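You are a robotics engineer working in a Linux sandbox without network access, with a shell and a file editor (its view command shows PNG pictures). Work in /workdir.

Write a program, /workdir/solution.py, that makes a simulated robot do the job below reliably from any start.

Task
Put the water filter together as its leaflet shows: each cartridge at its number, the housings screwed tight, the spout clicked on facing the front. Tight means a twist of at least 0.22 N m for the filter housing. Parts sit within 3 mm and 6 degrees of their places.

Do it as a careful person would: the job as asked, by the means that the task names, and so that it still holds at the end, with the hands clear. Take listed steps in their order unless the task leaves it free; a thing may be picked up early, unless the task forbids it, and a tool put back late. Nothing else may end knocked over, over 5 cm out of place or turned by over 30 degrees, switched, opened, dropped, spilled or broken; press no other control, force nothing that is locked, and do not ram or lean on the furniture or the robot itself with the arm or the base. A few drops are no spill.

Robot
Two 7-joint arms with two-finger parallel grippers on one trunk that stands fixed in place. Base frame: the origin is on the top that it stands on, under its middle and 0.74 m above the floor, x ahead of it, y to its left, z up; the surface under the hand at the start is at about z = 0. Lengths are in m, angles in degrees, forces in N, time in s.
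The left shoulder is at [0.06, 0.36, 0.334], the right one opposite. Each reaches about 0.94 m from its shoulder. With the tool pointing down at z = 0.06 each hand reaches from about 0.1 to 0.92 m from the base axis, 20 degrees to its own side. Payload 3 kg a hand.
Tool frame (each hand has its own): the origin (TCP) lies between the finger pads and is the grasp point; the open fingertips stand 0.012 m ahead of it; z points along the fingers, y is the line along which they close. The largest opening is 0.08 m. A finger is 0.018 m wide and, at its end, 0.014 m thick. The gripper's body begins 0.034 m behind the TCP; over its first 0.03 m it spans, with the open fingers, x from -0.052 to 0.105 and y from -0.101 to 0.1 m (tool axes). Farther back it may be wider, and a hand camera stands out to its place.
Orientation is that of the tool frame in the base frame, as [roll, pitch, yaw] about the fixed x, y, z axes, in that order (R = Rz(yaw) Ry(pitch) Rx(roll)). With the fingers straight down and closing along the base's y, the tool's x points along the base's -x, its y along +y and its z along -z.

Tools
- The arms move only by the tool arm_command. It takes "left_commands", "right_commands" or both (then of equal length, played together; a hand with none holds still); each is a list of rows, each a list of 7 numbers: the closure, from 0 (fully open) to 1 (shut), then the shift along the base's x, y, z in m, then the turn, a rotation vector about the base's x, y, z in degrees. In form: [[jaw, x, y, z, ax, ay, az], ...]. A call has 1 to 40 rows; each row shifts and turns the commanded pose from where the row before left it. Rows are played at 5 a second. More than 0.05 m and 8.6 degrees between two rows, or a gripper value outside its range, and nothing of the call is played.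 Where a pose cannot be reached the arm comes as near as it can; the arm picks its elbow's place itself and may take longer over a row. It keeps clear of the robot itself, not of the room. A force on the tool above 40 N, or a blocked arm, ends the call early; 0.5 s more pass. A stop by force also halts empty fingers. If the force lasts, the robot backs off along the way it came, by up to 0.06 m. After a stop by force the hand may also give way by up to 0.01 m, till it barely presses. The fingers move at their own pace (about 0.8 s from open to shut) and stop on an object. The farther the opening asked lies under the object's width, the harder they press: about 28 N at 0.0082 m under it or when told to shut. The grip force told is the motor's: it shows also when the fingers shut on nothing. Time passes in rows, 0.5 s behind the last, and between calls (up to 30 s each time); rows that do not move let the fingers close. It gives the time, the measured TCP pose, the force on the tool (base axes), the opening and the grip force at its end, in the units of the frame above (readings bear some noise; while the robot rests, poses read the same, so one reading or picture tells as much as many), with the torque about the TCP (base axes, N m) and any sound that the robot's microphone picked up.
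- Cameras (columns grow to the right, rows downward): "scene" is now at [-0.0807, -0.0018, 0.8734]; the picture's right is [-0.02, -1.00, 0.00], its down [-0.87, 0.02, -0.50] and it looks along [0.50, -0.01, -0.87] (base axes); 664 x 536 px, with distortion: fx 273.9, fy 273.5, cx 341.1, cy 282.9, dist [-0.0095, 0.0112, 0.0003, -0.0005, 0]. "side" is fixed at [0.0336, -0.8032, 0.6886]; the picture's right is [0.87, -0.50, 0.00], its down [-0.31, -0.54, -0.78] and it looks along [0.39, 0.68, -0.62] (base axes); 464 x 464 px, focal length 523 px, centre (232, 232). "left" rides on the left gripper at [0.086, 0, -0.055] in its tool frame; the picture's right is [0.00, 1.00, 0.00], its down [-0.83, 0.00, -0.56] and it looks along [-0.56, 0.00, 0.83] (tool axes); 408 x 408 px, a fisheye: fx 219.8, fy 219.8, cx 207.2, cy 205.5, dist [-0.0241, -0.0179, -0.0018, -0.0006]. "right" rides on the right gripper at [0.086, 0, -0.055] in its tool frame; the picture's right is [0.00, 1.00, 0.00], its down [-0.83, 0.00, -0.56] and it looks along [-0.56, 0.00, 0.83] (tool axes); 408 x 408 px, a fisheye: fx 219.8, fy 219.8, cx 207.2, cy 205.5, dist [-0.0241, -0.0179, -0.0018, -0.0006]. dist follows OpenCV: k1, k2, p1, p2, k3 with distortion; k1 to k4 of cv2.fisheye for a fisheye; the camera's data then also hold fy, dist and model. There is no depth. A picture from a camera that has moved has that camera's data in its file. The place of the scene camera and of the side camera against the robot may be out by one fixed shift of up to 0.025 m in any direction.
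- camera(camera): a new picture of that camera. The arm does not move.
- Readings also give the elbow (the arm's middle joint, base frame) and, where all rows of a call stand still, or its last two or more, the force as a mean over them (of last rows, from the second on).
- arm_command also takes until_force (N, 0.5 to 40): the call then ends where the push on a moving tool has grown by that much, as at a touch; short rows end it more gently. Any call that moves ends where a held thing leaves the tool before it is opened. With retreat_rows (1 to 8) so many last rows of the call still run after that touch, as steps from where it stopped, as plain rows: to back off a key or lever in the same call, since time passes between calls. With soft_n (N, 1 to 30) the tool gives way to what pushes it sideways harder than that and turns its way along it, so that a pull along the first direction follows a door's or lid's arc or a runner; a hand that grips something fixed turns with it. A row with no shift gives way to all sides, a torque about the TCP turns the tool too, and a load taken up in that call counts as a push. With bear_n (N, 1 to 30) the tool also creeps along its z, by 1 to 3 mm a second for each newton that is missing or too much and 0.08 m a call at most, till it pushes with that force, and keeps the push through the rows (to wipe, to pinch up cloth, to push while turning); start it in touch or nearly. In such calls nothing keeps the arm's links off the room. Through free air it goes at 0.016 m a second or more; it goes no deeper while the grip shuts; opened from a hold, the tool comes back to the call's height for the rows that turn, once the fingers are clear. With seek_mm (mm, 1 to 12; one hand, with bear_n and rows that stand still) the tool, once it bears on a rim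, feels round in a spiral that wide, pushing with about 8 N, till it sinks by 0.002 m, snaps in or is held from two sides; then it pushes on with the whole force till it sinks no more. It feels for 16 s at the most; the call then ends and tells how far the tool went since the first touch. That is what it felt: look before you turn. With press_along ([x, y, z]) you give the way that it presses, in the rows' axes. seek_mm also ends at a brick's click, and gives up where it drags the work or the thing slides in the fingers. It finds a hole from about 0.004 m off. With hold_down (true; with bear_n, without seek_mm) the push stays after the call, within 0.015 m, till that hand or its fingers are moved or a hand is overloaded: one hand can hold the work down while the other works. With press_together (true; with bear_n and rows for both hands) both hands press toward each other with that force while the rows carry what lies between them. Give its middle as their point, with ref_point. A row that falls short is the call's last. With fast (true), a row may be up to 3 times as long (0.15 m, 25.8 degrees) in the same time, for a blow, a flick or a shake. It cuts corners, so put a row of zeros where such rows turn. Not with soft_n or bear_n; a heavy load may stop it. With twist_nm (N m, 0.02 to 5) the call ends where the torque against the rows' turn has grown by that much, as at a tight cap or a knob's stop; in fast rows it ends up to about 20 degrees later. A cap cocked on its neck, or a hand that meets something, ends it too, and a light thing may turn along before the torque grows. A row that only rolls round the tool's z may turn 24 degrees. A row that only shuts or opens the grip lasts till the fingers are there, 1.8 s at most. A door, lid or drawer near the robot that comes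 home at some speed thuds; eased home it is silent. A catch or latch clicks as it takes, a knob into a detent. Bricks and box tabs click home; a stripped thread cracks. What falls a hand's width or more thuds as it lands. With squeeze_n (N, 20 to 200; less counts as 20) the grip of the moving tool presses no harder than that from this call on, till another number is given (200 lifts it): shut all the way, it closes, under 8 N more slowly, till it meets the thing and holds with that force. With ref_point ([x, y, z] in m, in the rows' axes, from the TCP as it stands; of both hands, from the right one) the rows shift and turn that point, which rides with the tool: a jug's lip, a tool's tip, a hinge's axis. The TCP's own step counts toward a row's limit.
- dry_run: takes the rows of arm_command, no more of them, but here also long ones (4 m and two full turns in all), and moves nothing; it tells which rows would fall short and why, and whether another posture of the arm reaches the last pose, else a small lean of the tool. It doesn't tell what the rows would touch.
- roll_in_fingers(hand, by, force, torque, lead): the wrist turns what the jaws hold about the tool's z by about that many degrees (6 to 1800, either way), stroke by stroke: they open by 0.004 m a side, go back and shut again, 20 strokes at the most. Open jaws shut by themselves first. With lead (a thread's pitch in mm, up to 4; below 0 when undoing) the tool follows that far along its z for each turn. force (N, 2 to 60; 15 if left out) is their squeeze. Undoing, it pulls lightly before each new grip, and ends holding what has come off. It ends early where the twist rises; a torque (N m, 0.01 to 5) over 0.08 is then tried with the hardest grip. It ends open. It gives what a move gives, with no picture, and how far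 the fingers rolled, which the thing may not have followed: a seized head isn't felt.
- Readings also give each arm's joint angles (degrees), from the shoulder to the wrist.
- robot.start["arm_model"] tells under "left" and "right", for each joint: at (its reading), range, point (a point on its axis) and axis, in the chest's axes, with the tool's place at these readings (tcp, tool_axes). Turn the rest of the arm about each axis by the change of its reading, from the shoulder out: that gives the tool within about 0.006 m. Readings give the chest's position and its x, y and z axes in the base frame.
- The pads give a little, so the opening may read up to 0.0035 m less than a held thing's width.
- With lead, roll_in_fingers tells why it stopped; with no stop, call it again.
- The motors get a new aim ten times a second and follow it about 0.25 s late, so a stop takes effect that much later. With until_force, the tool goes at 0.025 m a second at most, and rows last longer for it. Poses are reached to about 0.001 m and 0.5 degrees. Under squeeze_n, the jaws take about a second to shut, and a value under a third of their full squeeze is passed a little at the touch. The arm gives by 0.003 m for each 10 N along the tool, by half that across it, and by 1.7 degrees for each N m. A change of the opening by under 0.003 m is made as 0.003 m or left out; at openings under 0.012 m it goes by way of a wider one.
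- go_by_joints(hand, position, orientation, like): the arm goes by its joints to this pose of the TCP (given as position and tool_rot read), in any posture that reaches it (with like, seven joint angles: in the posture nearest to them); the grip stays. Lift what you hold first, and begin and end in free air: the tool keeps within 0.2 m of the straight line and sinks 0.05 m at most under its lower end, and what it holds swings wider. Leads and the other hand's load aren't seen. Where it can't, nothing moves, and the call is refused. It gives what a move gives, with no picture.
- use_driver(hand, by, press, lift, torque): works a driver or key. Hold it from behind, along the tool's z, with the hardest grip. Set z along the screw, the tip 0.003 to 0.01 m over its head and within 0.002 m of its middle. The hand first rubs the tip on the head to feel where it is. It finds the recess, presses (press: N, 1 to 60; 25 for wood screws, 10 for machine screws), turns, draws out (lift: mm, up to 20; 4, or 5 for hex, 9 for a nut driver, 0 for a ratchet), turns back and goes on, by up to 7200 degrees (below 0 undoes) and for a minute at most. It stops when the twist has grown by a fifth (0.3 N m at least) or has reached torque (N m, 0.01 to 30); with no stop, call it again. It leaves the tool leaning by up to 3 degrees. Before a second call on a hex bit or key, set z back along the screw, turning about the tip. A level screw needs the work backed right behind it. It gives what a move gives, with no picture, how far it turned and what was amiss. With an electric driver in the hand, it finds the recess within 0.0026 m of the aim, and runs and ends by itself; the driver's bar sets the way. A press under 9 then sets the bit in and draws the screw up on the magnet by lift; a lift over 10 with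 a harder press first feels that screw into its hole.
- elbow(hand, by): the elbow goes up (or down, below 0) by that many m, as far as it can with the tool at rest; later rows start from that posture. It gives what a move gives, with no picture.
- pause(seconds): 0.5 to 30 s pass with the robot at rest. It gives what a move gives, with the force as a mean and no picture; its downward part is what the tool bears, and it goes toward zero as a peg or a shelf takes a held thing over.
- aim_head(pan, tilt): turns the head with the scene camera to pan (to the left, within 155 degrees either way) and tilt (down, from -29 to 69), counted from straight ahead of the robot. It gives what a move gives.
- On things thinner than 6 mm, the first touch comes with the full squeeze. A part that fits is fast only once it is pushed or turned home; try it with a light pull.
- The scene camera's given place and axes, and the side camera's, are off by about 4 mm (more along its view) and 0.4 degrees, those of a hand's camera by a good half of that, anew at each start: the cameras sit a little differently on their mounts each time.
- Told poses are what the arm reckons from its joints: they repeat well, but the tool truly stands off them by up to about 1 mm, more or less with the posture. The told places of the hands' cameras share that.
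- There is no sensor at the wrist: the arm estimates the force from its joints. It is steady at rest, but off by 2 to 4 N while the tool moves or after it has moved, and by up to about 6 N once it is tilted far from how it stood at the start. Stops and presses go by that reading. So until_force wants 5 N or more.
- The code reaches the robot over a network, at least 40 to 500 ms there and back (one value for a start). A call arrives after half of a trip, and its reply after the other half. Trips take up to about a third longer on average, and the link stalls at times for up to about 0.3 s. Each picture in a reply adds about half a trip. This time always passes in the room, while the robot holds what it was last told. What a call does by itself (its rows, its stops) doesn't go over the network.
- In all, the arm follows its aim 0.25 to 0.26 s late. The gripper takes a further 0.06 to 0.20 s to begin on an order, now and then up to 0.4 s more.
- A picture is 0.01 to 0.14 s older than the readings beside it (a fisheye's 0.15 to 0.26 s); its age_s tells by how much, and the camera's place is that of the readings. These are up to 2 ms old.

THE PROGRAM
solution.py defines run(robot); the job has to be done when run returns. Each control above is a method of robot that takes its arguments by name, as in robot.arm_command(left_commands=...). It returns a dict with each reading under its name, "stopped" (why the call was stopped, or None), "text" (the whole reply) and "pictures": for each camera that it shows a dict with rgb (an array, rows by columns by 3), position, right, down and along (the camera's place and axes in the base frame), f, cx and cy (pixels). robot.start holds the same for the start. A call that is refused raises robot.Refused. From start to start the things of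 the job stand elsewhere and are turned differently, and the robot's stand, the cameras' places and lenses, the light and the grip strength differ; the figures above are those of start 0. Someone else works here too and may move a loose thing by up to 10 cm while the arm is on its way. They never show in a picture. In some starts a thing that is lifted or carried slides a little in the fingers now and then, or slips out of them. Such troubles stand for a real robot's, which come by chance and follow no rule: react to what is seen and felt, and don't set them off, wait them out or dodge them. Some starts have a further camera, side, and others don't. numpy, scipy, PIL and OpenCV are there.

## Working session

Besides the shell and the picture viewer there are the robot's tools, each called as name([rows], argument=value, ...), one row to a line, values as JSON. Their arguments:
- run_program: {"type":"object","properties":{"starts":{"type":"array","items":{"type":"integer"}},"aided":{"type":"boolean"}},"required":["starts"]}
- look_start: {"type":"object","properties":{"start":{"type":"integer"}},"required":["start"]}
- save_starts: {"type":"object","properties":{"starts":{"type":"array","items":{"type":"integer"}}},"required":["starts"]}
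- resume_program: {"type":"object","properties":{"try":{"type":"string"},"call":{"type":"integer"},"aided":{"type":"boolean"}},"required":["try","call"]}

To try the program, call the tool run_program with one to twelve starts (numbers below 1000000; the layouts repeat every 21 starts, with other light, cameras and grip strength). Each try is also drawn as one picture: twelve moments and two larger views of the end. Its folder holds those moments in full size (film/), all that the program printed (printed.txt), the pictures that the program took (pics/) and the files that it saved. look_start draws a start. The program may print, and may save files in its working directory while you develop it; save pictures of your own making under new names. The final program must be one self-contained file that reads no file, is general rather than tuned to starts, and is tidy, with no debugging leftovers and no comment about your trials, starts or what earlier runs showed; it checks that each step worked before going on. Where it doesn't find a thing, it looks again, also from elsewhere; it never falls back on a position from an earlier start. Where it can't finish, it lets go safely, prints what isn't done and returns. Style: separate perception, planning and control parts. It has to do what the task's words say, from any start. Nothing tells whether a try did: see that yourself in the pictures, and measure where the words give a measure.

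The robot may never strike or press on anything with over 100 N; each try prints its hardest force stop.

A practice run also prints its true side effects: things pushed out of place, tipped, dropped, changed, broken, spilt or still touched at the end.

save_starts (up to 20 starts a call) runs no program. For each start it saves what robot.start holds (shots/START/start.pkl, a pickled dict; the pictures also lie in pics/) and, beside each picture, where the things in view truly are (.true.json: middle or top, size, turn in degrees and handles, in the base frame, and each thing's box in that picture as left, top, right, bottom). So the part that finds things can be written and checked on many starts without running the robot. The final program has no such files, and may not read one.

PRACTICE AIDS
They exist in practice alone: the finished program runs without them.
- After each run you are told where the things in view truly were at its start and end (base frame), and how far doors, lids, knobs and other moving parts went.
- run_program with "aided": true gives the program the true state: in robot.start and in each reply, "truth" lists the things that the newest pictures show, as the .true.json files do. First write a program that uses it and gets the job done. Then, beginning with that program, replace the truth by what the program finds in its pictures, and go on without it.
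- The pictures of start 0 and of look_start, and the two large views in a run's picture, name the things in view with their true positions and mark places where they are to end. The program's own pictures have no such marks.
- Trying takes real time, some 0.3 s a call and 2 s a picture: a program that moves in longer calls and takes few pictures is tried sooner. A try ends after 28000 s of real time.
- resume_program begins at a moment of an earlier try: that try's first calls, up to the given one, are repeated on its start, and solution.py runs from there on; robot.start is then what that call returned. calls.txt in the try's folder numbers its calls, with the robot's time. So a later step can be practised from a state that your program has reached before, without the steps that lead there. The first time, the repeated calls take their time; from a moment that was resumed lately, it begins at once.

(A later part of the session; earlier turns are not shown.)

```bash
cd /workdir; cat src/f_control.py
```

```text
# ======================================================================================
# Control
# ======================================================================================

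FULL_OPENING = 0.08
ROW_TURN, ROW_ROLL, MOST_ROWS = 8.0, 20.0, 40
BRISK, STEADY, CREEP = 0.025, 0.012, 0.002
LONGEST_HOP = 75.0
SQUEEZE, RING_SQUEEZE = 40, 20
JOINT_FRICTION = 0.3


class Link:
    """Passes calls on to the robot and keeps its latest readings."""

    def __init__(self, robot):
        self.robot, self.reading, self.sounds = robot, robot.start, ""

    def call(self, control, **arguments):
        try:
            reply = getattr(self.robot, control)(**arguments)
        except self.robot.Refused as refusal:
            raise Barred(f"{control} was refused: {refusal}") from refusal
        if "left_position" in reply:
            self.reading = reply
            self.sounds += reply.get("heard") or ""
        return reply


class Hand:
    """One arm with its gripper: the readings and the elementary moves. `load` is what it holds, in the tool's frame."""

    def __init__(self, name, link):
        self.name, self.link, self.arm = name, link, Arm(name, link.reading)
        self.closure = float(np.clip(1 - self.gap / FULL_OPENING, 0, 1))
        self.load = None

    def read(self, quantity):
        return np.array(self.link.reading[f"{self.name}_{quantity}"])

    @property
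    def pose(self):
        return frame(self.read("position"), Rotation.from_euler("xyz", self.read("tool_rot"), degrees=True).as_matrix())

    @property
    def joints(self):
        return self.read("joint angles")

    @property
    def gap(self):
        return float(self.read("finger_gap"))

    @property
    def twist(self):
        """The torque that acts on the tool against a clockwise roll."""
        return -self.read("moment") @ self.pose[:3, 2]

    @property
    def carried(self):
        return Thing(self.load.kind, self.pose @ self.load.pose)

    def grips(self, kind):
        return 0.5 * grip_width(kind) < self.gap < grip_width(kind) + 0.004

    def body(self):
        """Balls that cover the arm as it stands."""
        middles, radii = self.arm.placed_balls(self.joints, np.zeros((0, 4)))
        gripper = np.vstack([HAND_BALLS, finger_balls(self.gap)])
        return np.vstack([np.c_[middles[0], radii], np.c_[carry(self.pose, gripper[:, :3]), gripper[:, 3]],
                          STAND_BALLS + (*self.arm.shoulder[:2], 0, 0)])

    def rows(self, steps):
        return {f"{self.name}_commands": [[self.closure, *map(float, step)] for step in steps]}

    def play(self, steps, **options):
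        """Plays the steps and tells why they were stopped, if they were."""
        for first in range(0, len(steps), MOST_ROWS):
            reply = self.link.call("arm_command", **self.rows(steps[first:first + MOST_ROWS]), **options)
            if reply["stopped"]:
                return reply["stopped"]
        return None

    def steps_to(self, goal, pace):
        step = step_between(self.pose, goal)
        count = int(max(length(step[:3]) / pace, length(step[3:]) / ROW_TURN)) + 1
        return [step / count] * count

    def can_reach(self, *goals):
        """Whether the robot itself finds the straight ways through these poses open."""
        steps = [step_between(start, goal) for start, goal in zip((self.pose,) + goals, goals)]
        return "every row is in reach" in self.link.call("dry_run", **self.rows(steps))["text"]

    def glide(self, goal, pace=STEADY, **options):
        """A straight move through free air."""
        for _ in range(2):
            stop = self.play(self.steps_to(goal, pace), **options)
            if stop:
                raise Setback(f"the {self.name} hand was stopped: {stop}")
            if length(self.pose[:3, 3] - goal[:3, 3]) < 0.006:
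                return
        raise Barred(f"the {self.name} hand fell short")

    def settle(self, goal, point=np.zeros(3), tolerance=0.0008, tries=4):
        """Corrects what is left after a move, until a point of the tool's frame is where it should be."""
        for _ in range(tries):
            step = step_between(self.pose, goal)
            there = length(carry(goal, point) - carry(self.pose, point)) < tolerance and length(step[3:]) < 0.6
            if there or self.play(self.steps_to(stepped(self.pose, 0.8 * step), 2 * CREEP), until_force=12):
                return

    def feel_down(self, depth, force, pace=CREEP):
        """Creeps down and tells whether the push rose to that force."""
        return bool(self.play(self.steps_to(shift(0, 0, -depth) @ self.pose, pace), until_force=force))

    def roll(self, degrees, sink=0.0, pace=ROW_ROLL, **options):
        """Turns the tool about its own z and tells why that was stopped, if it was."""
        count = int(abs(degrees) / pace) + 1
        return self.play([np.r_[-sink * Z, degrees * self.pose[:3, 2]] / count] * count, **options)

    def wind_up(self, slack, rise, degrees):
        """Rolls on by small steps, and tells whether the twist against it rose by so much above that of free turning.

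        `slack` is what the twist read with open fingers; the joints' own friction adds a little to it in turning.
        """
        twists, free = [slack], slack + JOINT_FRICTION / 2
        while degrees > 0:
            step = 1 if twists[-1] > free + rise / 3 else 2
            if self.play([np.r_[0, 0, 0, step * self.pose[:3, 2]]] + [np.zeros(6)] * 2):
                return False
            twists.append(self.twist)
            degrees -= step
            if len(twists) > 6:
                free = min(np.median(twists[1:-3]), slack + JOINT_FRICTION)
            if np.mean(twists[-2:]) > free + rise:
                return True
        return False

    def rolled_since(self, pose, joints):
        """How far the tool has turned about its own z since it had that pose and posture."""
        by_wrist = self.arm.roll_sense * (self.joints[6] - joints[6])
        return by_wrist + (step_between(pose, self.pose)[3:] @ pose[:3, 2] - by_wrist + 180) % 360 - 180

    def wait(self, rows=1, **options):
        return self.play([np.zeros(6)] * rows, **options)

    def open_to(self, opening):
        self.closure, self.load = float(np.clip(1 - opening / FULL_OPENING, 0, 1)), None
        return self.wait() if abs(self.gap - opening) > 0.001 else None

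    def clamp(self, squeeze):
        self.closure = 1.0
        self.wait(squeeze_n=squeeze)

    def let_go(self, opening):
        """Opens the fingers around a mounted part, and tells whether they came free without being rocked."""
        caught = self.open_to(opening) or self.gap < opening - 0.0011
        for tilt in (6, 9, 12):
            if self.gap < opening - 0.0011:
                self.rock(tilt)
        return not caught

    def slip_off(self):
        """Lifts the open fingers off a mounted part, and tells whether they came free without being rocked."""
        clear = shift(0, 0, 0.025) @ self.pose
        for tilt in (6, 9, 12):
            if not self.play(self.steps_to(clear, CREEP), until_force=10):
                return tilt == 6
            self.rock(tilt)
        return False

    def rock(self, tilt):
        step = np.r_[0, 0, 0, tilt / 4 * self.pose[:3, 1]]
        self.play([step] * 4 + [-step] * 8 + [step] * 4)

    def hop(self, joints, splits=2):
        """A straight move of the joints, in shorter parts where it is long or the robot refuses it."""
        if effort(self.joints, joints) <= LONGEST_HOP:
            goal = self.arm.tool_poses(joints)[0]
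            try:
                reply = self.link.call("go_by_joints", hand=self.name, position=goal[:3, 3].tolist(), like=joints.tolist(),
                                       orientation=Rotation.from_matrix(goal[:3, :3]).as_euler("xyz", degrees=True).tolist())
            except Barred:
                if not splits:
                    raise
                splits -= 1
            else:
                if reply["stopped"]:
                    raise Setback(f"the {self.name} arm was stopped: {reply['stopped']}")
                return
        self.hop((self.joints + joints) / 2, splits)
        self.hop(joints, splits)

    def withdraw(self):
        """Rises clear of the table: straight up with a load, else back along the fingers."""
        if self.load:
            way = (CARRYING_HEIGHT - self.carried.floor) * Z
        else:
            way = back_way(self.pose, max(LIFT + PAD_TIP - self.pose[2, 3], 0.07 * (self.pose[2, 3] < 0.16)))
        if way[2] > 0.01:
            self.glide(shift(way) @ self.pose, BRISK)

    def tool_for(self, target):
        """The tool pose that brings the load to the target; a round load keeps its spin."""
        if self.load.kind.symmetric:
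            axis, wanted = self.carried.pose[:3, 2], target[:3, 2]
            aligned = turn(unit(np.cross(axis, wanted)), angle_between(axis, wanted)) @ self.carried.pose
            target = frame(target[:3, 3], aligned[:3, :3])
        return target @ inverse(self.load.pose)


class Crew:
    """Both hands at the table: looking, travelling, picking up and putting down."""

    def __init__(self, robot):
        self.link = Link(robot)
        self.hands = {name: Hand(name, self.link) for name in HANDS}
        self.cameras = {name: Camera(robot.start["pictures"][name]) for name in HANDS}
        self.scene = Scene()
        self.planner = Planner(self.scene, self.hands)
        self.calibrated, self.surveys, self.mishap = set(), 0, None
        self.hand, self.reach = self.hands["left"], None

    def held(self):
        return [hand.carried for hand in self.hands.values() if hand.load]

    def look(self, ignored=()):
        picture = self.link.call("camera", camera=self.hand.name)["pictures"][self.hand.name]
        body = np.vstack([hand.body() for hand in self.hands.values()] + [POST_BALLS, *map(load_balls, ignored)])
        return View(picture, self.cameras[self.hand.name], body, self.scene.things() + self.held())

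    def move_arm(self, name, joints):
        hand = self.hands[name]
        if effort(hand.joints, joints) > 3:
            for posture in self.planner.route(name, joints):
                hand.hop(posture)

    def park(self, name):
        if effort(self.hands[name].joints, self.planner.parking[name]) > 15:
            self.move_arm(name, self.planner.parking[name])

    def travel(self, name, joints):
        """Makes that hand the one at work, with the other out of its way, and brings it to a posture."""
        self.park(HANDS[name == "left"])
        self.hand = self.hands[name]
        self.move_arm(name, joints)

    def begin(self, reach):
        """Goes to the start of a reach and makes sure that the arm can go on from there."""
        if not reach:
            raise Setback("there is no way for a hand to get there")
        self.reach = reach
        self.travel(reach.hand, reach.joints)
        if not self.hand.can_reach(reach.tool):
            raise Barred(f"the {reach.hand} arm cannot make its reach")

    def view_from(self, hands, tools):
        """Views from the handiest of some tool poses: one, or none if no arm can get there."""
        reaches = bare_reaches([(tool, 0) for tool in tools], FULL_OPENING, 0.01)
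        reach = cheapest(self.planner.best(name, reaches, CAUTIONS[1]) for name in hands)
        if not reach:
            return []
        self.travel(reach.hand, reach.joints)
        return [self.look(ignored=self.held())]

    def close_views(self, point):
        return [view for tools in close_lookouts(point)
                for view in self.view_from([self.hand.name], tools) or self.view_from(HANDS, tools)]

    def survey(self):
        """Looks over the whole table, from other places each time; closely at a mishap and where a part has strayed."""
        self.surveys += 1
        before, held, mishap, self.mishap = self.scene.loose, [thing.kind for thing in self.held()], self.mishap, None
        views = [] if mishap is None else self.close_views(mishap)
        for side, name in (0.42, "right"), (0.42, "left"), (0.13, "left"), (0.13, "right"):
            views += self.view_from([name], [lookout(name, side, self.surveys - 1)])
            if side < 0.2 and name not in self.calibrated:
                self.scene.find_fixtures(views)
                for tool in base_lookouts(self.scene.base, self.hands[name].arm):
                    views += self.view_from([name], [tool])
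                self.scene.calibrate(self.cameras[name], [view for view in views if view.camera is self.cameras[name]])
                self.calibrated.add(name)
        missing = self.scene.find_parts(views, held)
        doubts = self.scene.strays(before)
        if missing and self.scene.fallen:
            doubts.append(carry(self.scene.base.pose, (*(NECKS + [NIPPLE])[self.surveys % 4], 0)))
        doubts = [point for point in doubts if mishap is None or length((point - mishap)[:2]) > 0.09]
        if doubts:
            self.scene.find_parts(views + self.close_views(doubts[0]), held)

    def follow_part(self, reach):
        """Looks at the part ahead of the hand and corrects the reach for it."""
        view, part, before = self.look(), reach.part, reach.part.pose
        self.scene.track(part, view)
        self.scene.track_neighbours(part.middle, view)
        step = step_between(reach.tool, part.pose @ inverse(before) @ reach.tool)
        if length(step[:3]) > 0.015 or length(step[3:]) > 15:
            self.reach = None
            raise Setback(f"the {part.kind.name} has moved")
        reach.tool = stepped(reach.tool, step)
        if not self.planner.is_clear(reach):
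            raise Setback(f"there is no room around the {part.kind.name}")

    def pick_up(self, reach):
        hand, part = self.hands[reach.hand], reach.part
        hand.open_to(grip_opening(part.kind))
        self.begin(reach)
        self.follow_part(reach)
        hand.glide(shift(back_way(reach.tool, 0.04)) @ reach.tool)
        self.follow_part(reach)
        if part.kind is RING:
            self.straddle_wall(reach.tool)
        else:
            hand.glide(reach.tool, 0.005, until_force=9)
            hand.settle(reach.tool, tolerance=0.001)
        in_hand = inverse(hand.pose) @ part.pose
        hand.clamp(RING_SQUEEZE if part.kind is RING else SQUEEZE)
        if not hand.grips(part.kind):
            hand.open_to(grip_opening(part.kind))
            raise Setback(f"the fingers missed the {part.kind.name}")
        self.scene.loose.remove(part)
        hand.load = Thing(part.kind, shift(0, (inverse(reach.grip.tool) - in_hand)[1] @ (*part.kind.middle, 1), 0) @ in_hand)
        hand.glide(shift(reach.way_out) @ hand.pose, 0.016)
        self.check_load(self.look())

    def straddle_wall(self, tool):
        """Brings the fingertips down on both sides of a ring's wall, to just above what the ring lies on."""
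        hand, above = self.hand, tool @ shift(0, 0, -0.007)
        hand.glide(above, 0.005, until_force=9)
        hand.settle(above, tolerance=0.0007)
        touched = hand.play(hand.steps_to(tool @ shift(0, 0, 0.005), 0.001), until_force=5)
        short = carry(inverse(hand.pose), tool[:3, 3])[2]
        if short > 0.003:
            raise Setback("the fingers did not get down beside the ring")
        hand.settle(tool @ shift(0, 0, min(-short - 0.0008, 0.002) if touched else 0.001))

    def shove(self, reach):
        """Shoves a part that no hand can get round into the open, with the shut fingertips."""
        hand = self.hands[reach.hand]
        hand.open_to(0.0)
        self.begin(reach)
        self.follow_part(reach)
        hand.glide(shift(0, 0, 0.05) @ reach.tool)
        hand.glide(reach.tool, 0.004, until_force=9)
        hand.play(hand.steps_to(shift(reach.way_out) @ hand.pose, 0.003), until_force=15)
        hand.glide(shift(reach.way_in) @ hand.pose)
        self.planner.failed.append(reach)
        self.scene.fallen.add(reach.part.kind)
        self.mishap = reach.part.middle + reach.way_out
        self.survey()

    def drop_ring(self):
        """Lets a ring fall around the neck under it. One that clings to the inner finger is stripped off on the rim."""
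        hand, ring, start = self.hand, self.hand.load, self.hand.pose
        inward = unit((hand.carried.middle - start[:3, 3]) * (1, 1, 0))
        hand.open_to(0.0095)
        clinging = Thing(RING, shift(0, np.sign(ring.middle[1]) * (hand.gap / 2 - RING_WALL), 0) @ ring.pose)
        for tilt in (6, 10):
            if not is_in_hand(clinging, hand.pose, self.look()):
                return
            hand.glide(stepped(start, np.r_[-0.004 * inward, tilt * np.cross(Z, inward)]), 0.003)
            hand.feel_down(0.0045, 5, 0.001)
            hand.glide(start, 0.003)

    def check_load(self, view):
        """Makes sure that the part is still held, and finds how it lies in the fingers by now."""
        hand = self.hand
        if not hand.grips(hand.load.kind):
            raise Lost(f"the {hand.load.kind.name} has left the fingers")
        hand.load = find_in_hand(hand.load, hand.pose, view) or hand.load
        if hand.load.kind in self.scene.fallen and is_reversed(hand.carried, [view], []):
            hand.load = hand.load.reversed()
            raise Setback(f"the {hand.load.kind.name} is held the wrong way round")

    def set_down(self, reach):
        """Puts the held part down on the table."""
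        self.begin(reach)
        hand, view, kind = self.hand, self.look(), self.hand.load.kind
        self.check_load(view)
        self.scene.track_neighbours(reach.target[:3, 3], view, self.held())
        if nearest_surface(self.scene.things(), carry(reach.target, kind.skin)).min() < 0.005:
            raise Setback("the free spot has been taken")
        hand.glide(hand.tool_for(shift(0, 0, 0.01) @ reach.target))
        hand.feel_down(0.014, 6)
        if hand.carried.floor > 0.004:
            raise Setback(f"the {kind.name} did not reach the table")
        part = Thing(kind, frame((*hand.carried.pose[:2, 3], reach.target[2, 3]), reach.target[:3, :3]))
        self.scene.loose.append(part)
        self.planner.failed.append(reach)
        hand.open_to(grip_opening(kind))
        hand.withdraw()
        self.scene.track(part, self.look())

    def recover(self, setback):
        """Gets the hand at work into the clear after a setback, and tells whether it has lost its load."""
        hand = self.hand
        if self.reach:
            (self.planner.barred if isinstance(setback, Barred) else self.planner.failed).append(self.reach)
            self.mishap = hand.pose[:3, 3]
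        self.reach, loaded = None, bool(hand.load)
        for _ in range(2):
            if hand.load and not hand.grips(hand.load.kind):
                self.scene.fallen.add(hand.load.kind)
                hand.load = None
            with contextlib.suppress(Setback):
                hand.withdraw()
        return loaded and not hand.load
```

```bash
cd /workdir; cat src/g_job.py
```

```text
# ======================================================================================
# The job
# ======================================================================================

ATTEMPTS = 10
PUSH = 32
TIGHT, SCREW_PACE = 0.42, 6
FREE_TURN, MOST_TURN, WIND_UP = 360 * THREAD_LENGTH / THREAD_PITCH - 10, 1500, 35
HEIGHT_TOLERANCE, PLACE_TOLERANCE = 0.0018, 0.003


class Assembly:
    """Fills the seats one after the other, in the leaflet's order."""

    def __init__(self, robot):
        self.crew = Crew(robot)
        self.scene, self.planner = self.crew.scene, self.crew.planner
        self.done, self.in_doubt, self.turned = [], True, dict.fromkeys(SEATS, 0.0)

    def carry_out(self):
        for hand in self.crew.hands.values():
            hand.glide(shift(0, 0, max(0.38 - hand.pose[2, 3], 0)) @ hand.pose, BRISK)
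        for seat in SEATS:
            self.complete(seat)
            self.done.append(seat)

    def complete(self, seat):
        self.planner.barred.clear()
        for attempt in range(1, ATTEMPTS + 1):
            try:
                if self.in_doubt:
                    self.crew.survey()
                    self.in_doubt = False
                self.bring(seat)
                self.secure(seat)
                return
            except Setback as setback:
                print(f"{seat.name}: {setback}")
                dropped = self.crew.recover(setback)
                self.in_doubt |= dropped or isinstance(setback, Lost) or attempt % 3 == 0
                if not isinstance(setback, Barred):
                    self.planner.barred.clear()
        raise Setback(f"{seat.name} could not be fitted")

    def bring(self, seat):
        """Gets a part onto its seat, by way of the table where one grip does not serve or a neighbour is in the way."""
        crew = self.crew
        for _ in range(6):
            if seat in self.scene.filled:
                return None
            if not crew.hand.load:
                reach = self.planner.next_pick(seat)
                if not reach.grip:
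                    crew.shove(reach)
                    continue
                crew.pick_up(reach)
            reach, seated = self.planner.next_place(crew.hand.name, seat)
            if seated:
                return self.insert(seat, reach)
            crew.set_down(reach)
        raise Setback("the part could not be got into a grip that serves")

    def insert(self, seat, reach):
        crew = self.crew
        crew.begin(reach)
        hand, crew.link.sounds = crew.hand, ""
        for clearance in (0.02, 0.0005 if seat.kind is RING else 0.004):
            view = crew.look()
            crew.check_load(view)
            self.scene.track_base(view, crew.held())
            above = hand.tool_for(shift(0, 0, seat.entry + clearance) @ self.scene.place_of(seat))
            hand.glide(above, STEADY if clearance > 0.01 else 0.005)
        hand.settle(above, hand.load.pose[:3, 3], 0.0005, tries=12)
        if seat.kind is RING:
            crew.drop_ring()
        else:
            self.lower(seat)
            hand.let_go(grip_opening(seat.kind))
        self.scene.filled.append(seat)
        self.turned[seat] = 0.0
        hand.withdraw()

    def lower(self, seat):
        """Lowers the held part until it bears, feeling round where it catches on a rim, and pushes it home."""
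        hand = self.crew.hand
        rest = self.scene.place_of(seat)[2, 3] + THREAD_LENGTH * (seat.kind is HOUSING)

        def height():
            return hand.carried.pose[2, 3] - rest

        entered = min(0.012, 0.55 * seat.entry)
        for _ in range(3):
            if height() > max(entered, seat.entry - 0.008):
                hand.feel_down(height() - seat.entry + 0.012, 9)
            if 0.012 < height() < seat.entry - 0.008:
                hand.feel_down(height() - 0.008, 12, 0.005)
            if height() < entered:
                hand.feel_down(height() + 0.005, 9)
                break
            hand.wait(5, bear_n=12, seek_mm=4, press_along=[0, 0, -1])
        if not hand.grips(seat.kind):
            raise Setback("the part has left the fingers")
        if height() > entered:
            self.scene.fallen.add(seat.kind)
            raise Setback("the part does not go on")
        if seat.kind is not HOUSING and not self.clicked:
            hand.feel_down(height() + 0.012, PUSH - 9)

    @property
    def clicked(self):
        return "snap" in self.crew.link.sounds

    def inspect(self, seat):
        """The part on a seat, with its pose in the seat's frame."""
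        crew, middle = self.crew, carry(self.scene.place_of(seat), seat.kind.middle)
        ahead = carry(inverse(crew.hand.pose), middle)
        if length(ahead[:2]) > 0.06 or not 0 < ahead[2] < 0.22:
            tools = [(shift(middle + 0.09 * Z) @ spin @ pointing_down(0), 0) for spin in SPINS]
            crew.begin(self.planner.best_of_both(bare_reaches(tools, FULL_OPENING, 0.05)))
        view = crew.look()
        self.scene.track_base(view)
        part = self.scene.inspect(seat, [view])
        if not part:
            self.give_up(seat)
        return part

    def secure(self, seat):
        """Checks a part that has been let go on its seat, and works on it until it is home."""
        {RING: self.flatten, HOUSING: self.tighten, SPOUT: self.click_on}.get(seat.kind, self.press)(seat)

    def give_up(self, seat):
        self.scene.filled.remove(seat)
        self.scene.fallen.add(seat.kind)
        raise Lost("the part is not on its seat")

    def flatten(self, seat):
        ring = self.inspect(seat)
        for attempt in range(5):
            down = self.smooth(seat, ring, wipe=ring.lean > 14 and attempt % 3 < 2)
            ring = self.inspect(seat)
            if down and ring.lean < 4.5:
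                return
        raise Setback("the ring does not lie flat")

    def smooth(self, seat, ring, wipe):
        """Pushes a cocked ring down with a finger on either side of the neck, one of them over its raised side.

        Where that side is caught on the neck's rim, the finger first wipes it outward. Tells whether both got down.
        """
        crew, place, wide = self.crew, self.scene.place_of(seat), 0.0455
        raised = heading(-(place @ ring.pose)[:2, 2])
        tools = [(shift(place[:3, 3] + 0.042 * Z) @ pointing_down(raised + 90 + half + off), 4 * abs(off))
                 for half in (0, 180) for off in (0, 15, -15, 30, -30)]
        crew.begin(self.planner.best_of_both(bare_reaches(tools, wide, 0.08)))
        hand, above = crew.hand, crew.reach.tool
        hand.open_to(0.036 if wipe else wide)
        hand.glide(above)
        hand.settle(above)
        if wipe:
            hand.feel_down(0.013, 6)
            hand.play([np.r_[-0.001 * Z, 0, 0, 0]])
            hand.open_to(wide)
        for stroke in range(8):
            depth = hand.pose[2, 3] - place[2, 3] - 0.0185
            if depth < 0.0015:
                break
            twist = step_between(hand.pose, above @ turn(Z, 12 * (-1) ** stroke))[3:] @ hand.pose[:3, 2]
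            hand.roll(twist, min(depth, 0.006), 5, until_force=14)
        hand.withdraw()
        return depth < 0.0015

    def gauge(self, seat, push):
        """By how much a part stands too high, felt with the shut fingertips; a high one is first pushed down."""
        crew, top = self.crew, carry(self.scene.place_of(seat), seat.kind.height * Z)
        hover = min(seat.entry, 0.016) + 0.004
        tools = [(shift(top + hover * Z) @ spin @ pointing_down(0) @ shift(0, 0, -PAD_TIP), 0) for spin in SPINS]
        reach = self.planner.best_of_both(bare_reaches(tools, 0.0, 0.03))
        crew.begin(reach)
        hand = crew.hand
        hand.open_to(0.0)
        hand.glide(reach.tool, 0.005, until_force=9)
        touched = hand.feel_down(hover + 0.005, 7)
        if touched and (push or hand.pose[2, 3] - PAD_TIP - top[2] > HEIGHT_TOLERANCE):
            hand.feel_down(0.03, 33)
        excess = hand.pose[2, 3] - PAD_TIP - top[2]
        hand.withdraw()
        if not touched or excess < -0.0035:
            self.give_up(seat)
        return excess

    def press(self, seat):
        if self.gauge(seat, push=False) > PLACE_TOLERANCE:
            raise Setback("the part does not go home")

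    def click_on(self, seat):
        if not self.clicked and self.gauge(seat, push=True) > HEIGHT_TOLERANCE:
            raise Setback("the spout does not click on")
        if abs(heading(self.inspect(seat).pose[:2, 0])) > 6:
            raise Setback("the spout does not face the front")

    def tighten(self, seat):
        tight = self.screw(seat)
        if self.gauge(seat, push=False) > HEIGHT_TOLERANCE or not tight:
            raise Setback("the housing is not down and tight")

    def screw(self, seat):
        """Screws a housing down stroke by stroke, the last bit by feel, and tells whether it was left tight."""
        crew, opening = self.crew, grip_width(HOUSING) + 0.011
        grip_point = carry(seat.pose, (HOUSING.height - 0.01) * Z)
        reach, stroke = self.planner.screwing(carry(self.scene.base.pose, grip_point), opening)
        crew.begin(reach)
        hand = crew.hand
        hand.open_to(opening)
        hand.glide(shift(0, 0, 0.035) @ reach.tool)
        self.scene.track_base(crew.look())
        tool = frame(carry(self.scene.base.pose, grip_point), reach.tool[:3, :3])
        hand.glide(tool, 0.005, until_force=9)
        stroke, tight, free = min(stroke, SCREW_PACE * (MOST_ROWS - 1)), False, True
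        for _ in range(int(MOST_TURN / stroke) + 1):
            hand.settle(tool)
            start = hand.pose, hand.joints
            tight = self.turn_housing(seat, stroke, opening)
            free = hand.let_go(opening)
            if tight or not free:
                break
            hand.roll(-hand.rolled_since(*start), hand.pose[2, 3] - tool[2, 3])
        free &= hand.slip_off()
        hand.withdraw()
        return tight and free

    def turn_housing(self, seat, stroke, opening):
        """One stroke: brisk while the thread is known to run free, then by feel. Tells whether the housing got tight."""
        hand, slack = self.crew.hand, self.crew.hand.twist
        hand.clamp(SQUEEZE)
        if not hand.grips(HOUSING):
            hand.open_to(opening)
            raise Setback("the fingers missed the housing")
        start, left = (hand.pose, hand.joints), FREE_TURN - self.turned[seat]
        degrees = min(stroke, left if left > -2 * WIND_UP else stroke)
        stopped = degrees > 0 and hand.roll(degrees, THREAD_PITCH * degrees / 360, SCREW_PACE, twist_nm=0.45)
        tight = bool(stopped or degrees < stroke) and hand.wind_up(slack, TIGHT, WIND_UP)
        self.turned[seat] = FREE_TURN if tight else self.turned[seat] + hand.rolled_since(*start)
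        return tight

    def finish(self):
        """Puts down whatever is still held and clears the table of both arms."""
        crew = self.crew
        for _ in range(3):
            try:
                if crew.hand.load:
                    crew.set_down(self.planner.next_place(crew.hand.name, None)[0])
                for name in (crew.hand.name,) + HANDS:
                    crew.park(name)
                return
            except Setback as setback:
                print(f"Clearing up: {setback}")
                crew.recover(setback)


def run(robot):
    assembly = Assembly(robot)
    try:
        assembly.carry_out()
    except Exception as trouble:
        print(f"Stopped: {trouble!r}")
    assembly.finish()
    left = [seat.name for seat in SEATS if seat not in assembly.done]
    print("Not done: " + ", ".join(left) if left else "The water filter is put together.")
```

```bash
cd /workdir; sed -n 1,300p src/d_perception.py
```

```text
# ======================================================================================
# Perception
# ======================================================================================

LENS_LIMIT, FAR = 1.02, 1.5
WORK_AREA = Block((-0.1, -0.76, -0.01), (0.8, 0.72, 0.01))
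TABLE_AROUND_BASE = Block((-0.4, -0.67, -0.01), (0.43, 0.62, 0.01))
# Hue and saturation of each colour in the plane of (red - green, green - blue), and the width in hue.
HUES = {"red": (10, 0.15, 0.33, 22), "orange": (55, 0.36, 0.48, 22), "wood": (42, 0.08, 0.2, 20),
        "green": (140, 0.15, 0.35, 30), "blue": (-130, 0.2, 0.4, 30), "glass": (-130, 0.05, 0.15, 35)}
# The saturations between which a pale colour fades out.
PALE = {"white": (0.25, 0.15), "black": (0.25, 0.15), "steel": (0.25, 0.15), "wood": (0.56, 0.44)}
CELL = 0.004
LEAST_MERIT, SURE_MERIT, BEYOND_DOUBT = 0.15, 0.25, 0.6
CAMERA_SPREAD = (0.003, 0.003, 0.004, 0.4, 0.4, 0.4)
ON_TABLE = (0.03, 0.03, 1e-5, 1e-3, 1e-3, 30.0)
AT_REST = (0.005, 0.005, 1e-5, 1e-3, 1e-3, 10.0)
ASKEW = (0.006, 0.006, 0.004, 12.0, 12.0, 12.0)
PROPPED = (0.003, 0.003, 0.001, 3.0, 3.0, 3.0)
BASE_AT_REST = (0.002, 0.002, 1e-5, 1e-3, 1e-3, 0.5)
ON_SEAT = (0.0007, 0.0007, 0.005, 5.0, 5.0, 10.0)
IN_HAND = (0.002, 0.0003, 0.002, 0.3, 2.0, 10.0)
RING_IN_HAND = (0.002, 0.0001, 1e-5, 4.0, 4.0, 0.1)
SLIDES = [np.eye(4), shift(0, 0, -0.005), shift(0.005, 0, 0), shift(-0.005, 0, 0), turn(Y, 8), turn(Y, -8)]
RING_SLIDES = [np.eye(4), shift(0.005, 0, 0), shift(-0.005, 0, 0), turn(Y, 12), turn(Y, -12), turn(X, 12), turn(X, -12)]
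SEARCH_ORDER = [HOUSING, CAP, RING, CARTRIDGES[1], CARTRIDGES[2], CARTRIDGES[0], SPOUT]


def on_table(spots, known):
    """Which spots of the table's plane lie on the table; the first of the known things is the base."""
    x, y, _ = TABLE_AROUND_BASE.middle + (known[0].pose[:3, 3] if known else WORK_AREA.middle)
    return (np.abs(spots[..., 0] - x) < TABLE_AROUND_BASE.half[0]) & (np.abs(spots[..., 1] - y) < TABLE_AROUND_BASE.half[1])


class Camera:
    """A fisheye on a hand. Its error against the told place is a shift and a rotation vector."""

    def __init__(self, picture):
        self.focal, self.centre = np.array([picture["f"], picture["fy"]]), np.array([picture["cx"], picture["cy"]])
        self.bend = np.poly1d([value for k in picture["dist"][3::-1] for value in (k, 0)] + [1, 0])
        self.error = np.zeros(6)
        rows, columns = picture["rgb"].shape[:2]
        offsets = (np.dstack(np.meshgrid(np.arange(columns), np.arange(rows))) - self.centre) / self.focal
        angles = np.linspace(0, 1.35, 100)
        angle = np.interp(length(offsets), self.bend(angles), angles)[..., None]
        self.rays = np.dstack([unit(offsets) * np.sin(angle), np.cos(angle)]).astype(np.float32)
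        self.lit = length(offsets) < LENS_LIMIT

    def project(self, points):
        aside = np.hypot(points[..., 0], points[..., 1]) + 1e-9
        radius = self.bend(np.minimum(np.arctan2(aside, points[..., 2]), 1.35))
        return self.centre + self.focal * points[..., :2] * (radius / aside)[..., None]


class View:
    """A picture, scaled so that the bare table is of value 1, and which of its pixels the robot hides."""

    def __init__(self, picture, camera, robot_balls, things):
        self.camera = camera
        self.told = frame(picture["position"], Rotation.from_matrix(
            np.transpose([picture["right"], picture["down"], picture["along"]])).as_matrix())
        self.range = self.range_up_to(robot_balls) * camera.lit
        self.open = self.range >= FAR
        rays = camera.rays @ self.pose[:3, :3].T
        self.ground = self.pose[:3, 3] + rays * self.pose[2, 3] / np.maximum(-rays[..., 2:], 1e-3)
        self.rgb = self.balanced(picture["rgb"].astype(np.float32) + 2, things)
        self.shares = {}

    @property
    def pose(self):
        return self.told @ shift(self.camera.error[:3]) @ turn(self.camera.error[3:])

    def project(self, points):
        return self.camera.project(carry(inverse(self.pose), points))

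    @staticmethod
    def sample(image, pixels):
        flat = pixels.reshape(-1, pixels.shape[-2], 2).astype(np.float32)
        values = cv2.remap(image.astype(np.float32, copy=False), flat, None, cv2.INTER_LINEAR)
        return values.reshape(pixels.shape[:-1] + image.shape[2:])

    def range_up_to(self, balls):
        """For each pixel, how far the line of sight runs before it meets one of the balls."""
        middles = carry(inverse(self.pose), balls[:, :3])
        ahead = (middles[:, 2] > -balls[:, 3]) & (length(middles) > balls[:, 3] + 0.02)
        middles, radii = middles[ahead].astype(np.float32), balls[ahead, 3].astype(np.float32)
        met = self.camera.rays[::2, ::2] @ unit(middles).T > np.cos(np.arcsin(radii / length(middles)) + 0.02)
        coarse = np.where(met, length(middles) - radii / 2, FAR).min(-1)
        return cv2.resize(coarse, self.camera.lit.shape[::-1], interpolation=cv2.INTER_NEAREST)

    def shows(self, points, others):
        """Which of the points neither the robot nor one of the other things hides."""
        ways = self.pose[:3, 3] - points
        shown = self.sample(self.range, self.project(points)) > length(ways)
        rays = points + unit(ways) * np.minimum(np.linspace(0.005, 0.16, 24)[:, None], length(ways))[..., None]
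        for other in others:
            if shown.any() and length(points - other.middle).min() < 0.2 + other.kind.radius:
                shown[shown] = other.distance(rays[:, shown]).min(0) > 0.0015
        return shown

    def covered(self, things, margin=3):
        mask = np.zeros(self.open.shape, np.uint8)
        for thing in things:
            corners = cv2.convexHull(self.project(carry(thing.pose, thing.kind.skin)).round().astype(np.int32))
            cv2.fillConvexPoly(mask, corners, 1)
            cv2.polylines(mask, [corners], True, 1, 2 * margin)
        return mask > 0

    def balanced(self, rgb, things):
        small = np.s_[1::4, 1::4]
        bare = on_table(self.ground[small], things) & (self.open & ~self.covered(things))[small]
        colours = cv2.blur(rgb, (4, 4))[small]
        table = typical = np.median(colours[bare if bare.sum() > 100 else self.open[small]], axis=0)
        for tolerance in (0.35, 0.25, 0.2):
            ratio = np.log(colours / table)
            plain = (bare & (np.abs(ratio.mean(-1)) < tolerance) & (np.ptp(ratio, axis=-1) < 0.15))[..., None]
            sums = cv2.GaussianBlur(np.dstack([colours * plain, plain]).astype(np.float32), (0, 0), 7)
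            table = (sums[..., :3] + 0.02 * typical) / (sums[..., 3:] + 0.02)
        return rgb / cv2.resize(table.astype(np.float32), rgb.shape[1::-1])

    def share(self, colour):
        """For each pixel, from 0 to 1, how much it looks like that colour."""
        if colour not in self.shares:
            rgb = cv2.GaussianBlur(self.rgb, (0, 0), 0.7)
            red, green, blue = np.moveaxis(rgb / np.maximum(rgb.max(-1, keepdims=True), 0.5), -1, 0)
            saturation, brightness = np.hypot(red - green, green - blue), rgb.mean(-1)
            if colour in HUES:
                hue, faint, full, width = HUES[colour]
                off = (np.degrees(np.arctan2(green - blue, red - green)) - hue + 180) % 360 - 180
                share = ramp(saturation, faint, full) * np.exp(-(off / width) ** 4)
            elif colour == "steel":
                disc = cv2.getStructuringElement(cv2.MORPH_ELLIPSE, (5, 5))
                contrast = ramp(cv2.morphologyEx(np.log(brightness), cv2.MORPH_GRADIENT, disc), 0.12, 0.4)
                sheen = np.maximum(ramp(cv2.blur(red - blue, (3, 3)), 0.02, 0.06), ramp(brightness, 1.15, 1.4))
                share = (contrast + sheen) / 2
            else:
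                share = ramp(brightness, *((1.05, 1.5) if colour == "white" else (0.75, 0.5)))
            self.shares[colour] = share * ramp(saturation, *PALE[colour]) if colour in PALE else share
        return self.shares[colour]

    def evidence(self, colour, known):
        """The share of a colour and a mask of the pixels that known things cannot account for, as two channels."""
        alike = [thing for thing in known if colour in PALE or thing.kind is LEAFLET
                 or thing.kind is not BASE and any(colour == shown for shown, _, _ in thing.kind.colours)]
        usable = self.open & on_table(self.ground, known) if colour in PALE else self.open | (self.share(colour) > 0.5)
        usable &= ~self.covered(alike)
        return np.dstack([self.share(colour) * usable, usable]).astype(np.float32)


def colour_score(thing, views, known):
    """How well the colours at a thing's place bear it out, and how much of it is in sight of the best view."""
    score, weights, sight = 0.0, 1e-6, np.zeros(len(views))
    for colour, points, weight in thing.kind.colours:
        placed = carry(thing.pose, points)
        found = np.array([view.shows(placed, known) @ view.sample(view.evidence(colour, known), view.project(placed))
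                          for view in views]) / len(placed)
        score += weight * found[:, 0].sum()
        weights += max(weight, 0) * found[:, 1].sum()
        sight += max(weight, 0) * found[:, 1]
    return score / weights, sight.max() / thing.kind.weight


def visible_edges(thing, view, others):
    """Points on the edges that a thing shows in a view, with their tangents, outward directions and tones."""
    edges, eye = thing.kind.edges, carry(inverse(thing.pose), view.pose[:3, 3])
    sight, tangents, radii = edges["point"] - eye, edges["tangent"], edges["radius"][:, None]
    square = sight - tangents * np.sum(sight * tangents, axis=1, keepdims=True)
    sine = np.minimum(radii / (length(square)[:, None] + 1e-9), 1)
    outward = unit(np.cross(sight, tangents)) * edges["side"][:, None]
    points = edges["point"] + radii * (outward * np.sqrt(1 - sine ** 2) - unit(square) * sine)
    sight, depths = unit(points - eye), np.geomspace(0.002, 0.11, 12)[:, None, None]
    beside = points + 0.0008 * outward
    free = nearest_surface(thing.kind.solids, beside - sight * depths[3:]).min(0) > -0.0003
    alone = nearest_surface(thing.kind.solids, beside + sight * np.vstack([depths, 0 * depths[:1]])).min(0) > 0
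    shown = free & (alone | ~edges["silhouette"]) & (sine[:, 0] < 0.9)
    points = carry(thing.pose, points)
    if shown.any():
        shown[shown] = view.shows(points[shown], others)
    turned = thing.pose[:3, :3].T
    return points[shown], tangents[shown] @ turned, outward[shown] @ turned, edges["tone"][shown]


def edge_offsets(view, pixels, normals, tones, reach):
    """How far along its normal each edge lies from where it was expected, in pixels, and how clear it is."""
    offsets = np.arange(-round(2 * reach) - 4, round(2 * reach) + 5) / 2
    sideways = normals[:, ::-1] * (1, -1)
    spots = pixels[:, None] + normals[:, None] * offsets[:, None]
    colours = np.mean([view.sample(view.rgb, spots + sideways[:, None] * side) for side in (-1, 0, 1)], axis=0)
    changes = (colours[:, :-2] - colours[:, 2:]) / (0.4 + 0.6 * colours[:, 1:-1].mean(-1, keepdims=True))
    changes = cv2.GaussianBlur(changes, (5, 1), 1.0)
    either_way = np.hypot(changes.mean(-1), 1.5 * (changes[..., 0] - changes[..., 2]))
    falls = np.where(tones.any(1)[:, None], np.einsum("nkc,nc->nk", changes, tones), either_way)
    before, here, after, offsets = falls[:, :-2], falls[:, 1:-1], falls[:, 2:], offsets[2:-2]
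    peaks = np.where((here >= before) & (here > after), np.sqrt(ramp(here, 0.015, 0.3)), 0)
    best = np.arange(len(pixels)), np.argmax(peaks * np.exp(-0.7 * (offsets / reach) ** 2), axis=1)
    between = 0.5 * (before - after)[best] / np.minimum((before - 2 * here + after)[best], -1e-9)
    return offsets[best[1]] + 0.5 * np.clip(between, -1, 1), ramp(peaks[best], 0.1, 0.55)


def fit(thing, views, others, spread, doubt=0.005, pivot=None, camera=None, stride=1):
    """Moves a thing until its edges match the pictures, and tells the share of them that do.

    `spread` is how freely it may shift along and turn about the pivot's axes, `doubt` how far off it may be at first.
    With `camera`, that camera's error is adjusted as well. A longer `stride` makes for a quick, rough fit.
    """
    thing, start, moved, support = Thing(thing.kind, thing.pose), thing.pose, np.zeros(6), 0.0
    pivot = shift(thing.middle) if pivot is None else pivot
    axes, stiffness = pivot[:3, :3], 1 / np.r_[spread, CAMERA_SPREAD] ** 2
    for narrowing in (1, 1, 0.7, 0.5, 0.35, 0.25, 0.15, 0.1)[::stride]:
        rows, misses, weights = [], [], []
        for view in views:
            points, tangents, outward, tones = visible_edges(thing, view, others)
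            if not len(points):
                continue
            pixels, eye = view.project(points), view.pose
            slopes = np.stack([view.project(points + 1e-5 * axis) - pixels for axis in np.eye(3)], -1) / 1e-5
            normals = unit(np.einsum("npx,nx->np", slopes, tangents))[:, ::-1] * (1, -1)
            pulls = np.einsum("np,npx->nx", normals, slopes)
            signs = np.sign(np.sum(pulls * outward, axis=1, keepdims=True))
            normals, pulls = normals * signs, pulls * signs
            reach = np.clip(narrowing * doubt * np.median(length(pulls)), 1.8, 16)
            offsets, clarity = edge_offsets(view, pixels, normals, tones, reach)
            of_thing = [pulls @ axes, np.radians(np.cross(points - carry(pivot, moved[:3]), pulls) @ axes)]
            of_camera = np.c_[-pulls @ eye[:3, :3], -np.radians(np.cross(points - eye[:3, 3], pulls) @ eye[:3, :3])]
            rows.append(np.hstack(of_thing + [of_camera * (view.camera is camera)]))
            misses.append(offsets)
            weights.append(np.c_[clarity, np.full(len(points), reach)])
        if not rows:
            break
        rows, misses, (clarity, reach) = np.vstack(rows), np.concatenate(misses), np.vstack(weights).T
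        so_far, change = np.r_[moved, camera.error if camera else np.zeros(6)], np.zeros(12)
        for scale in (0.8, 0.5, 0.35):
            trust = clarity / (1 + ((misses - rows @ change) / (scale * reach)) ** 2) ** 2
            change = np.linalg.solve(rows.T @ (rows * trust[:, None]) + np.diag(stiffness),
                                     rows.T @ (trust * misses) - stiffness * so_far)
        moved += change[:6]
        thing.pose = pivot @ shift(moved[:3]) @ turn(moved[3:]) @ inverse(pivot) @ start
        if camera:
            camera.error = camera.error + change[6:]
        support = np.sum(clarity * np.exp(-((misses - rows @ change) / 1.2) ** 2)) / max(len(misses), 24)
    return thing, support


class Sweep:
    """Searches a part of the table for things, by the colours that the views show at their would-be places."""

    def __init__(self, views, middle=None, radius=None):
        low, high = WORK_AREA.middle - WORK_AREA.half, WORK_AREA.middle + WORK_AREA.half
        if middle is not None:
            low, high = np.maximum(low, middle - radius - 0.07), np.minimum(high, middle + radius + 0.07)
        self.views, self.pixels = views, {}
        self.spots = np.stack(np.meshgrid(*(np.arange(low[i], high[i], CELL) for i in (0, 1)), [0.0], indexing="ij"), -1)[:, :, 0]
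        self.wanted = np.ones(self.spots.shape[:2], bool) if middle is None else length((self.spots - middle)[..., :2]) < radius

    def layer(self, level, evidence):
        """The evidence of all views together on one level plane."""
        if level not in self.pixels:
            self.pixels[level] = [view.project(self.spots + level * CELL * Z).astype(np.float32) for view in self.views]
        return sum(view.sample(image, pixels) for view, image, pixels in zip(self.views, evidence, self.pixels[level]))

    def scores(self, colours, stances, known):
        """For each stance and spot, how well the views agree with coloured points there."""
        evidence = {colour: [view.evidence(colour, known) for view in self.views] for colour, _, _ in colours}
        least_seen = 0.7 * np.sqrt(len(self.views)) * sum(max(weight, 0) for _, _, weight in colours)
        layers, maps, (rows, columns), margin = {}, [], self.wanted.shape, 65
        for stance in stances:
            found, seen = np.zeros((2, rows, columns), np.float32)
            for colour, points, weight in colours:
                for i, j, level in np.round(carry(stance, points) / CELL).astype(int) + (margin, margin, 0):
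                    if (colour, level) not in layers:
                        layers[colour, level] = np.pad(np.moveaxis(self.layer(level, evidence[colour]), -1, 0),
                                                       ((0, 0), (margin, margin), (margin, margin)))
                    window = layers[colour, level][:, i:i + rows, j:j + columns] / len(points)
                    found += weight * window[0]
                    seen += max(weight, 0) * window[1]
            maps.append(found / np.maximum(seen, least_seen))
        return np.array(maps) * (self.wanted & on_table(self.spots, known))

    def guesses(self, kind, stances, known, count):
        """The likeliest poses of a thing of that kind, no two of them alike."""
        scores = self.scores(kind.colours, stances, known)
        for index in np.argsort(-scores.max(0), axis=None)[:400]:
            i, j = np.unravel_index(index, self.wanted.shape)
            best = np.argmax(scores[:, i, j])
            if scores[best, i, j] > 0.15:
                guess = Thing(kind, shift(self.spots[i, j]) @ stances[best])
                scores[:, max(i - 3, 0):i + 4, max(j - 3, 0):j + 4] = 0
                if is_possible(guess, known):
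                    yield guess
                    count -= 1
            if not count:
                return

    def leaning(self, kind, known):
        """Guesses for a thing that leans on something, around the place where its colour shows most."""
        (colour, points, _), heights = kind.colours[0], np.arange(0.01, 0.16, 0.008)
        blobs = self.scores([(colour, filling(0.012, -0.004, 0.004, 2), 1)], [shift(z * Z) for z in heights], known)
        level, i, j = np.unravel_index(np.argmax(gaussian_filter(blobs ** 2, (1.5, 3, 3))), blobs.shape)
        near = Sweep(self.views, self.spots[i, j], 0.045)
        for attitudes in attitudes_of(kind):
```

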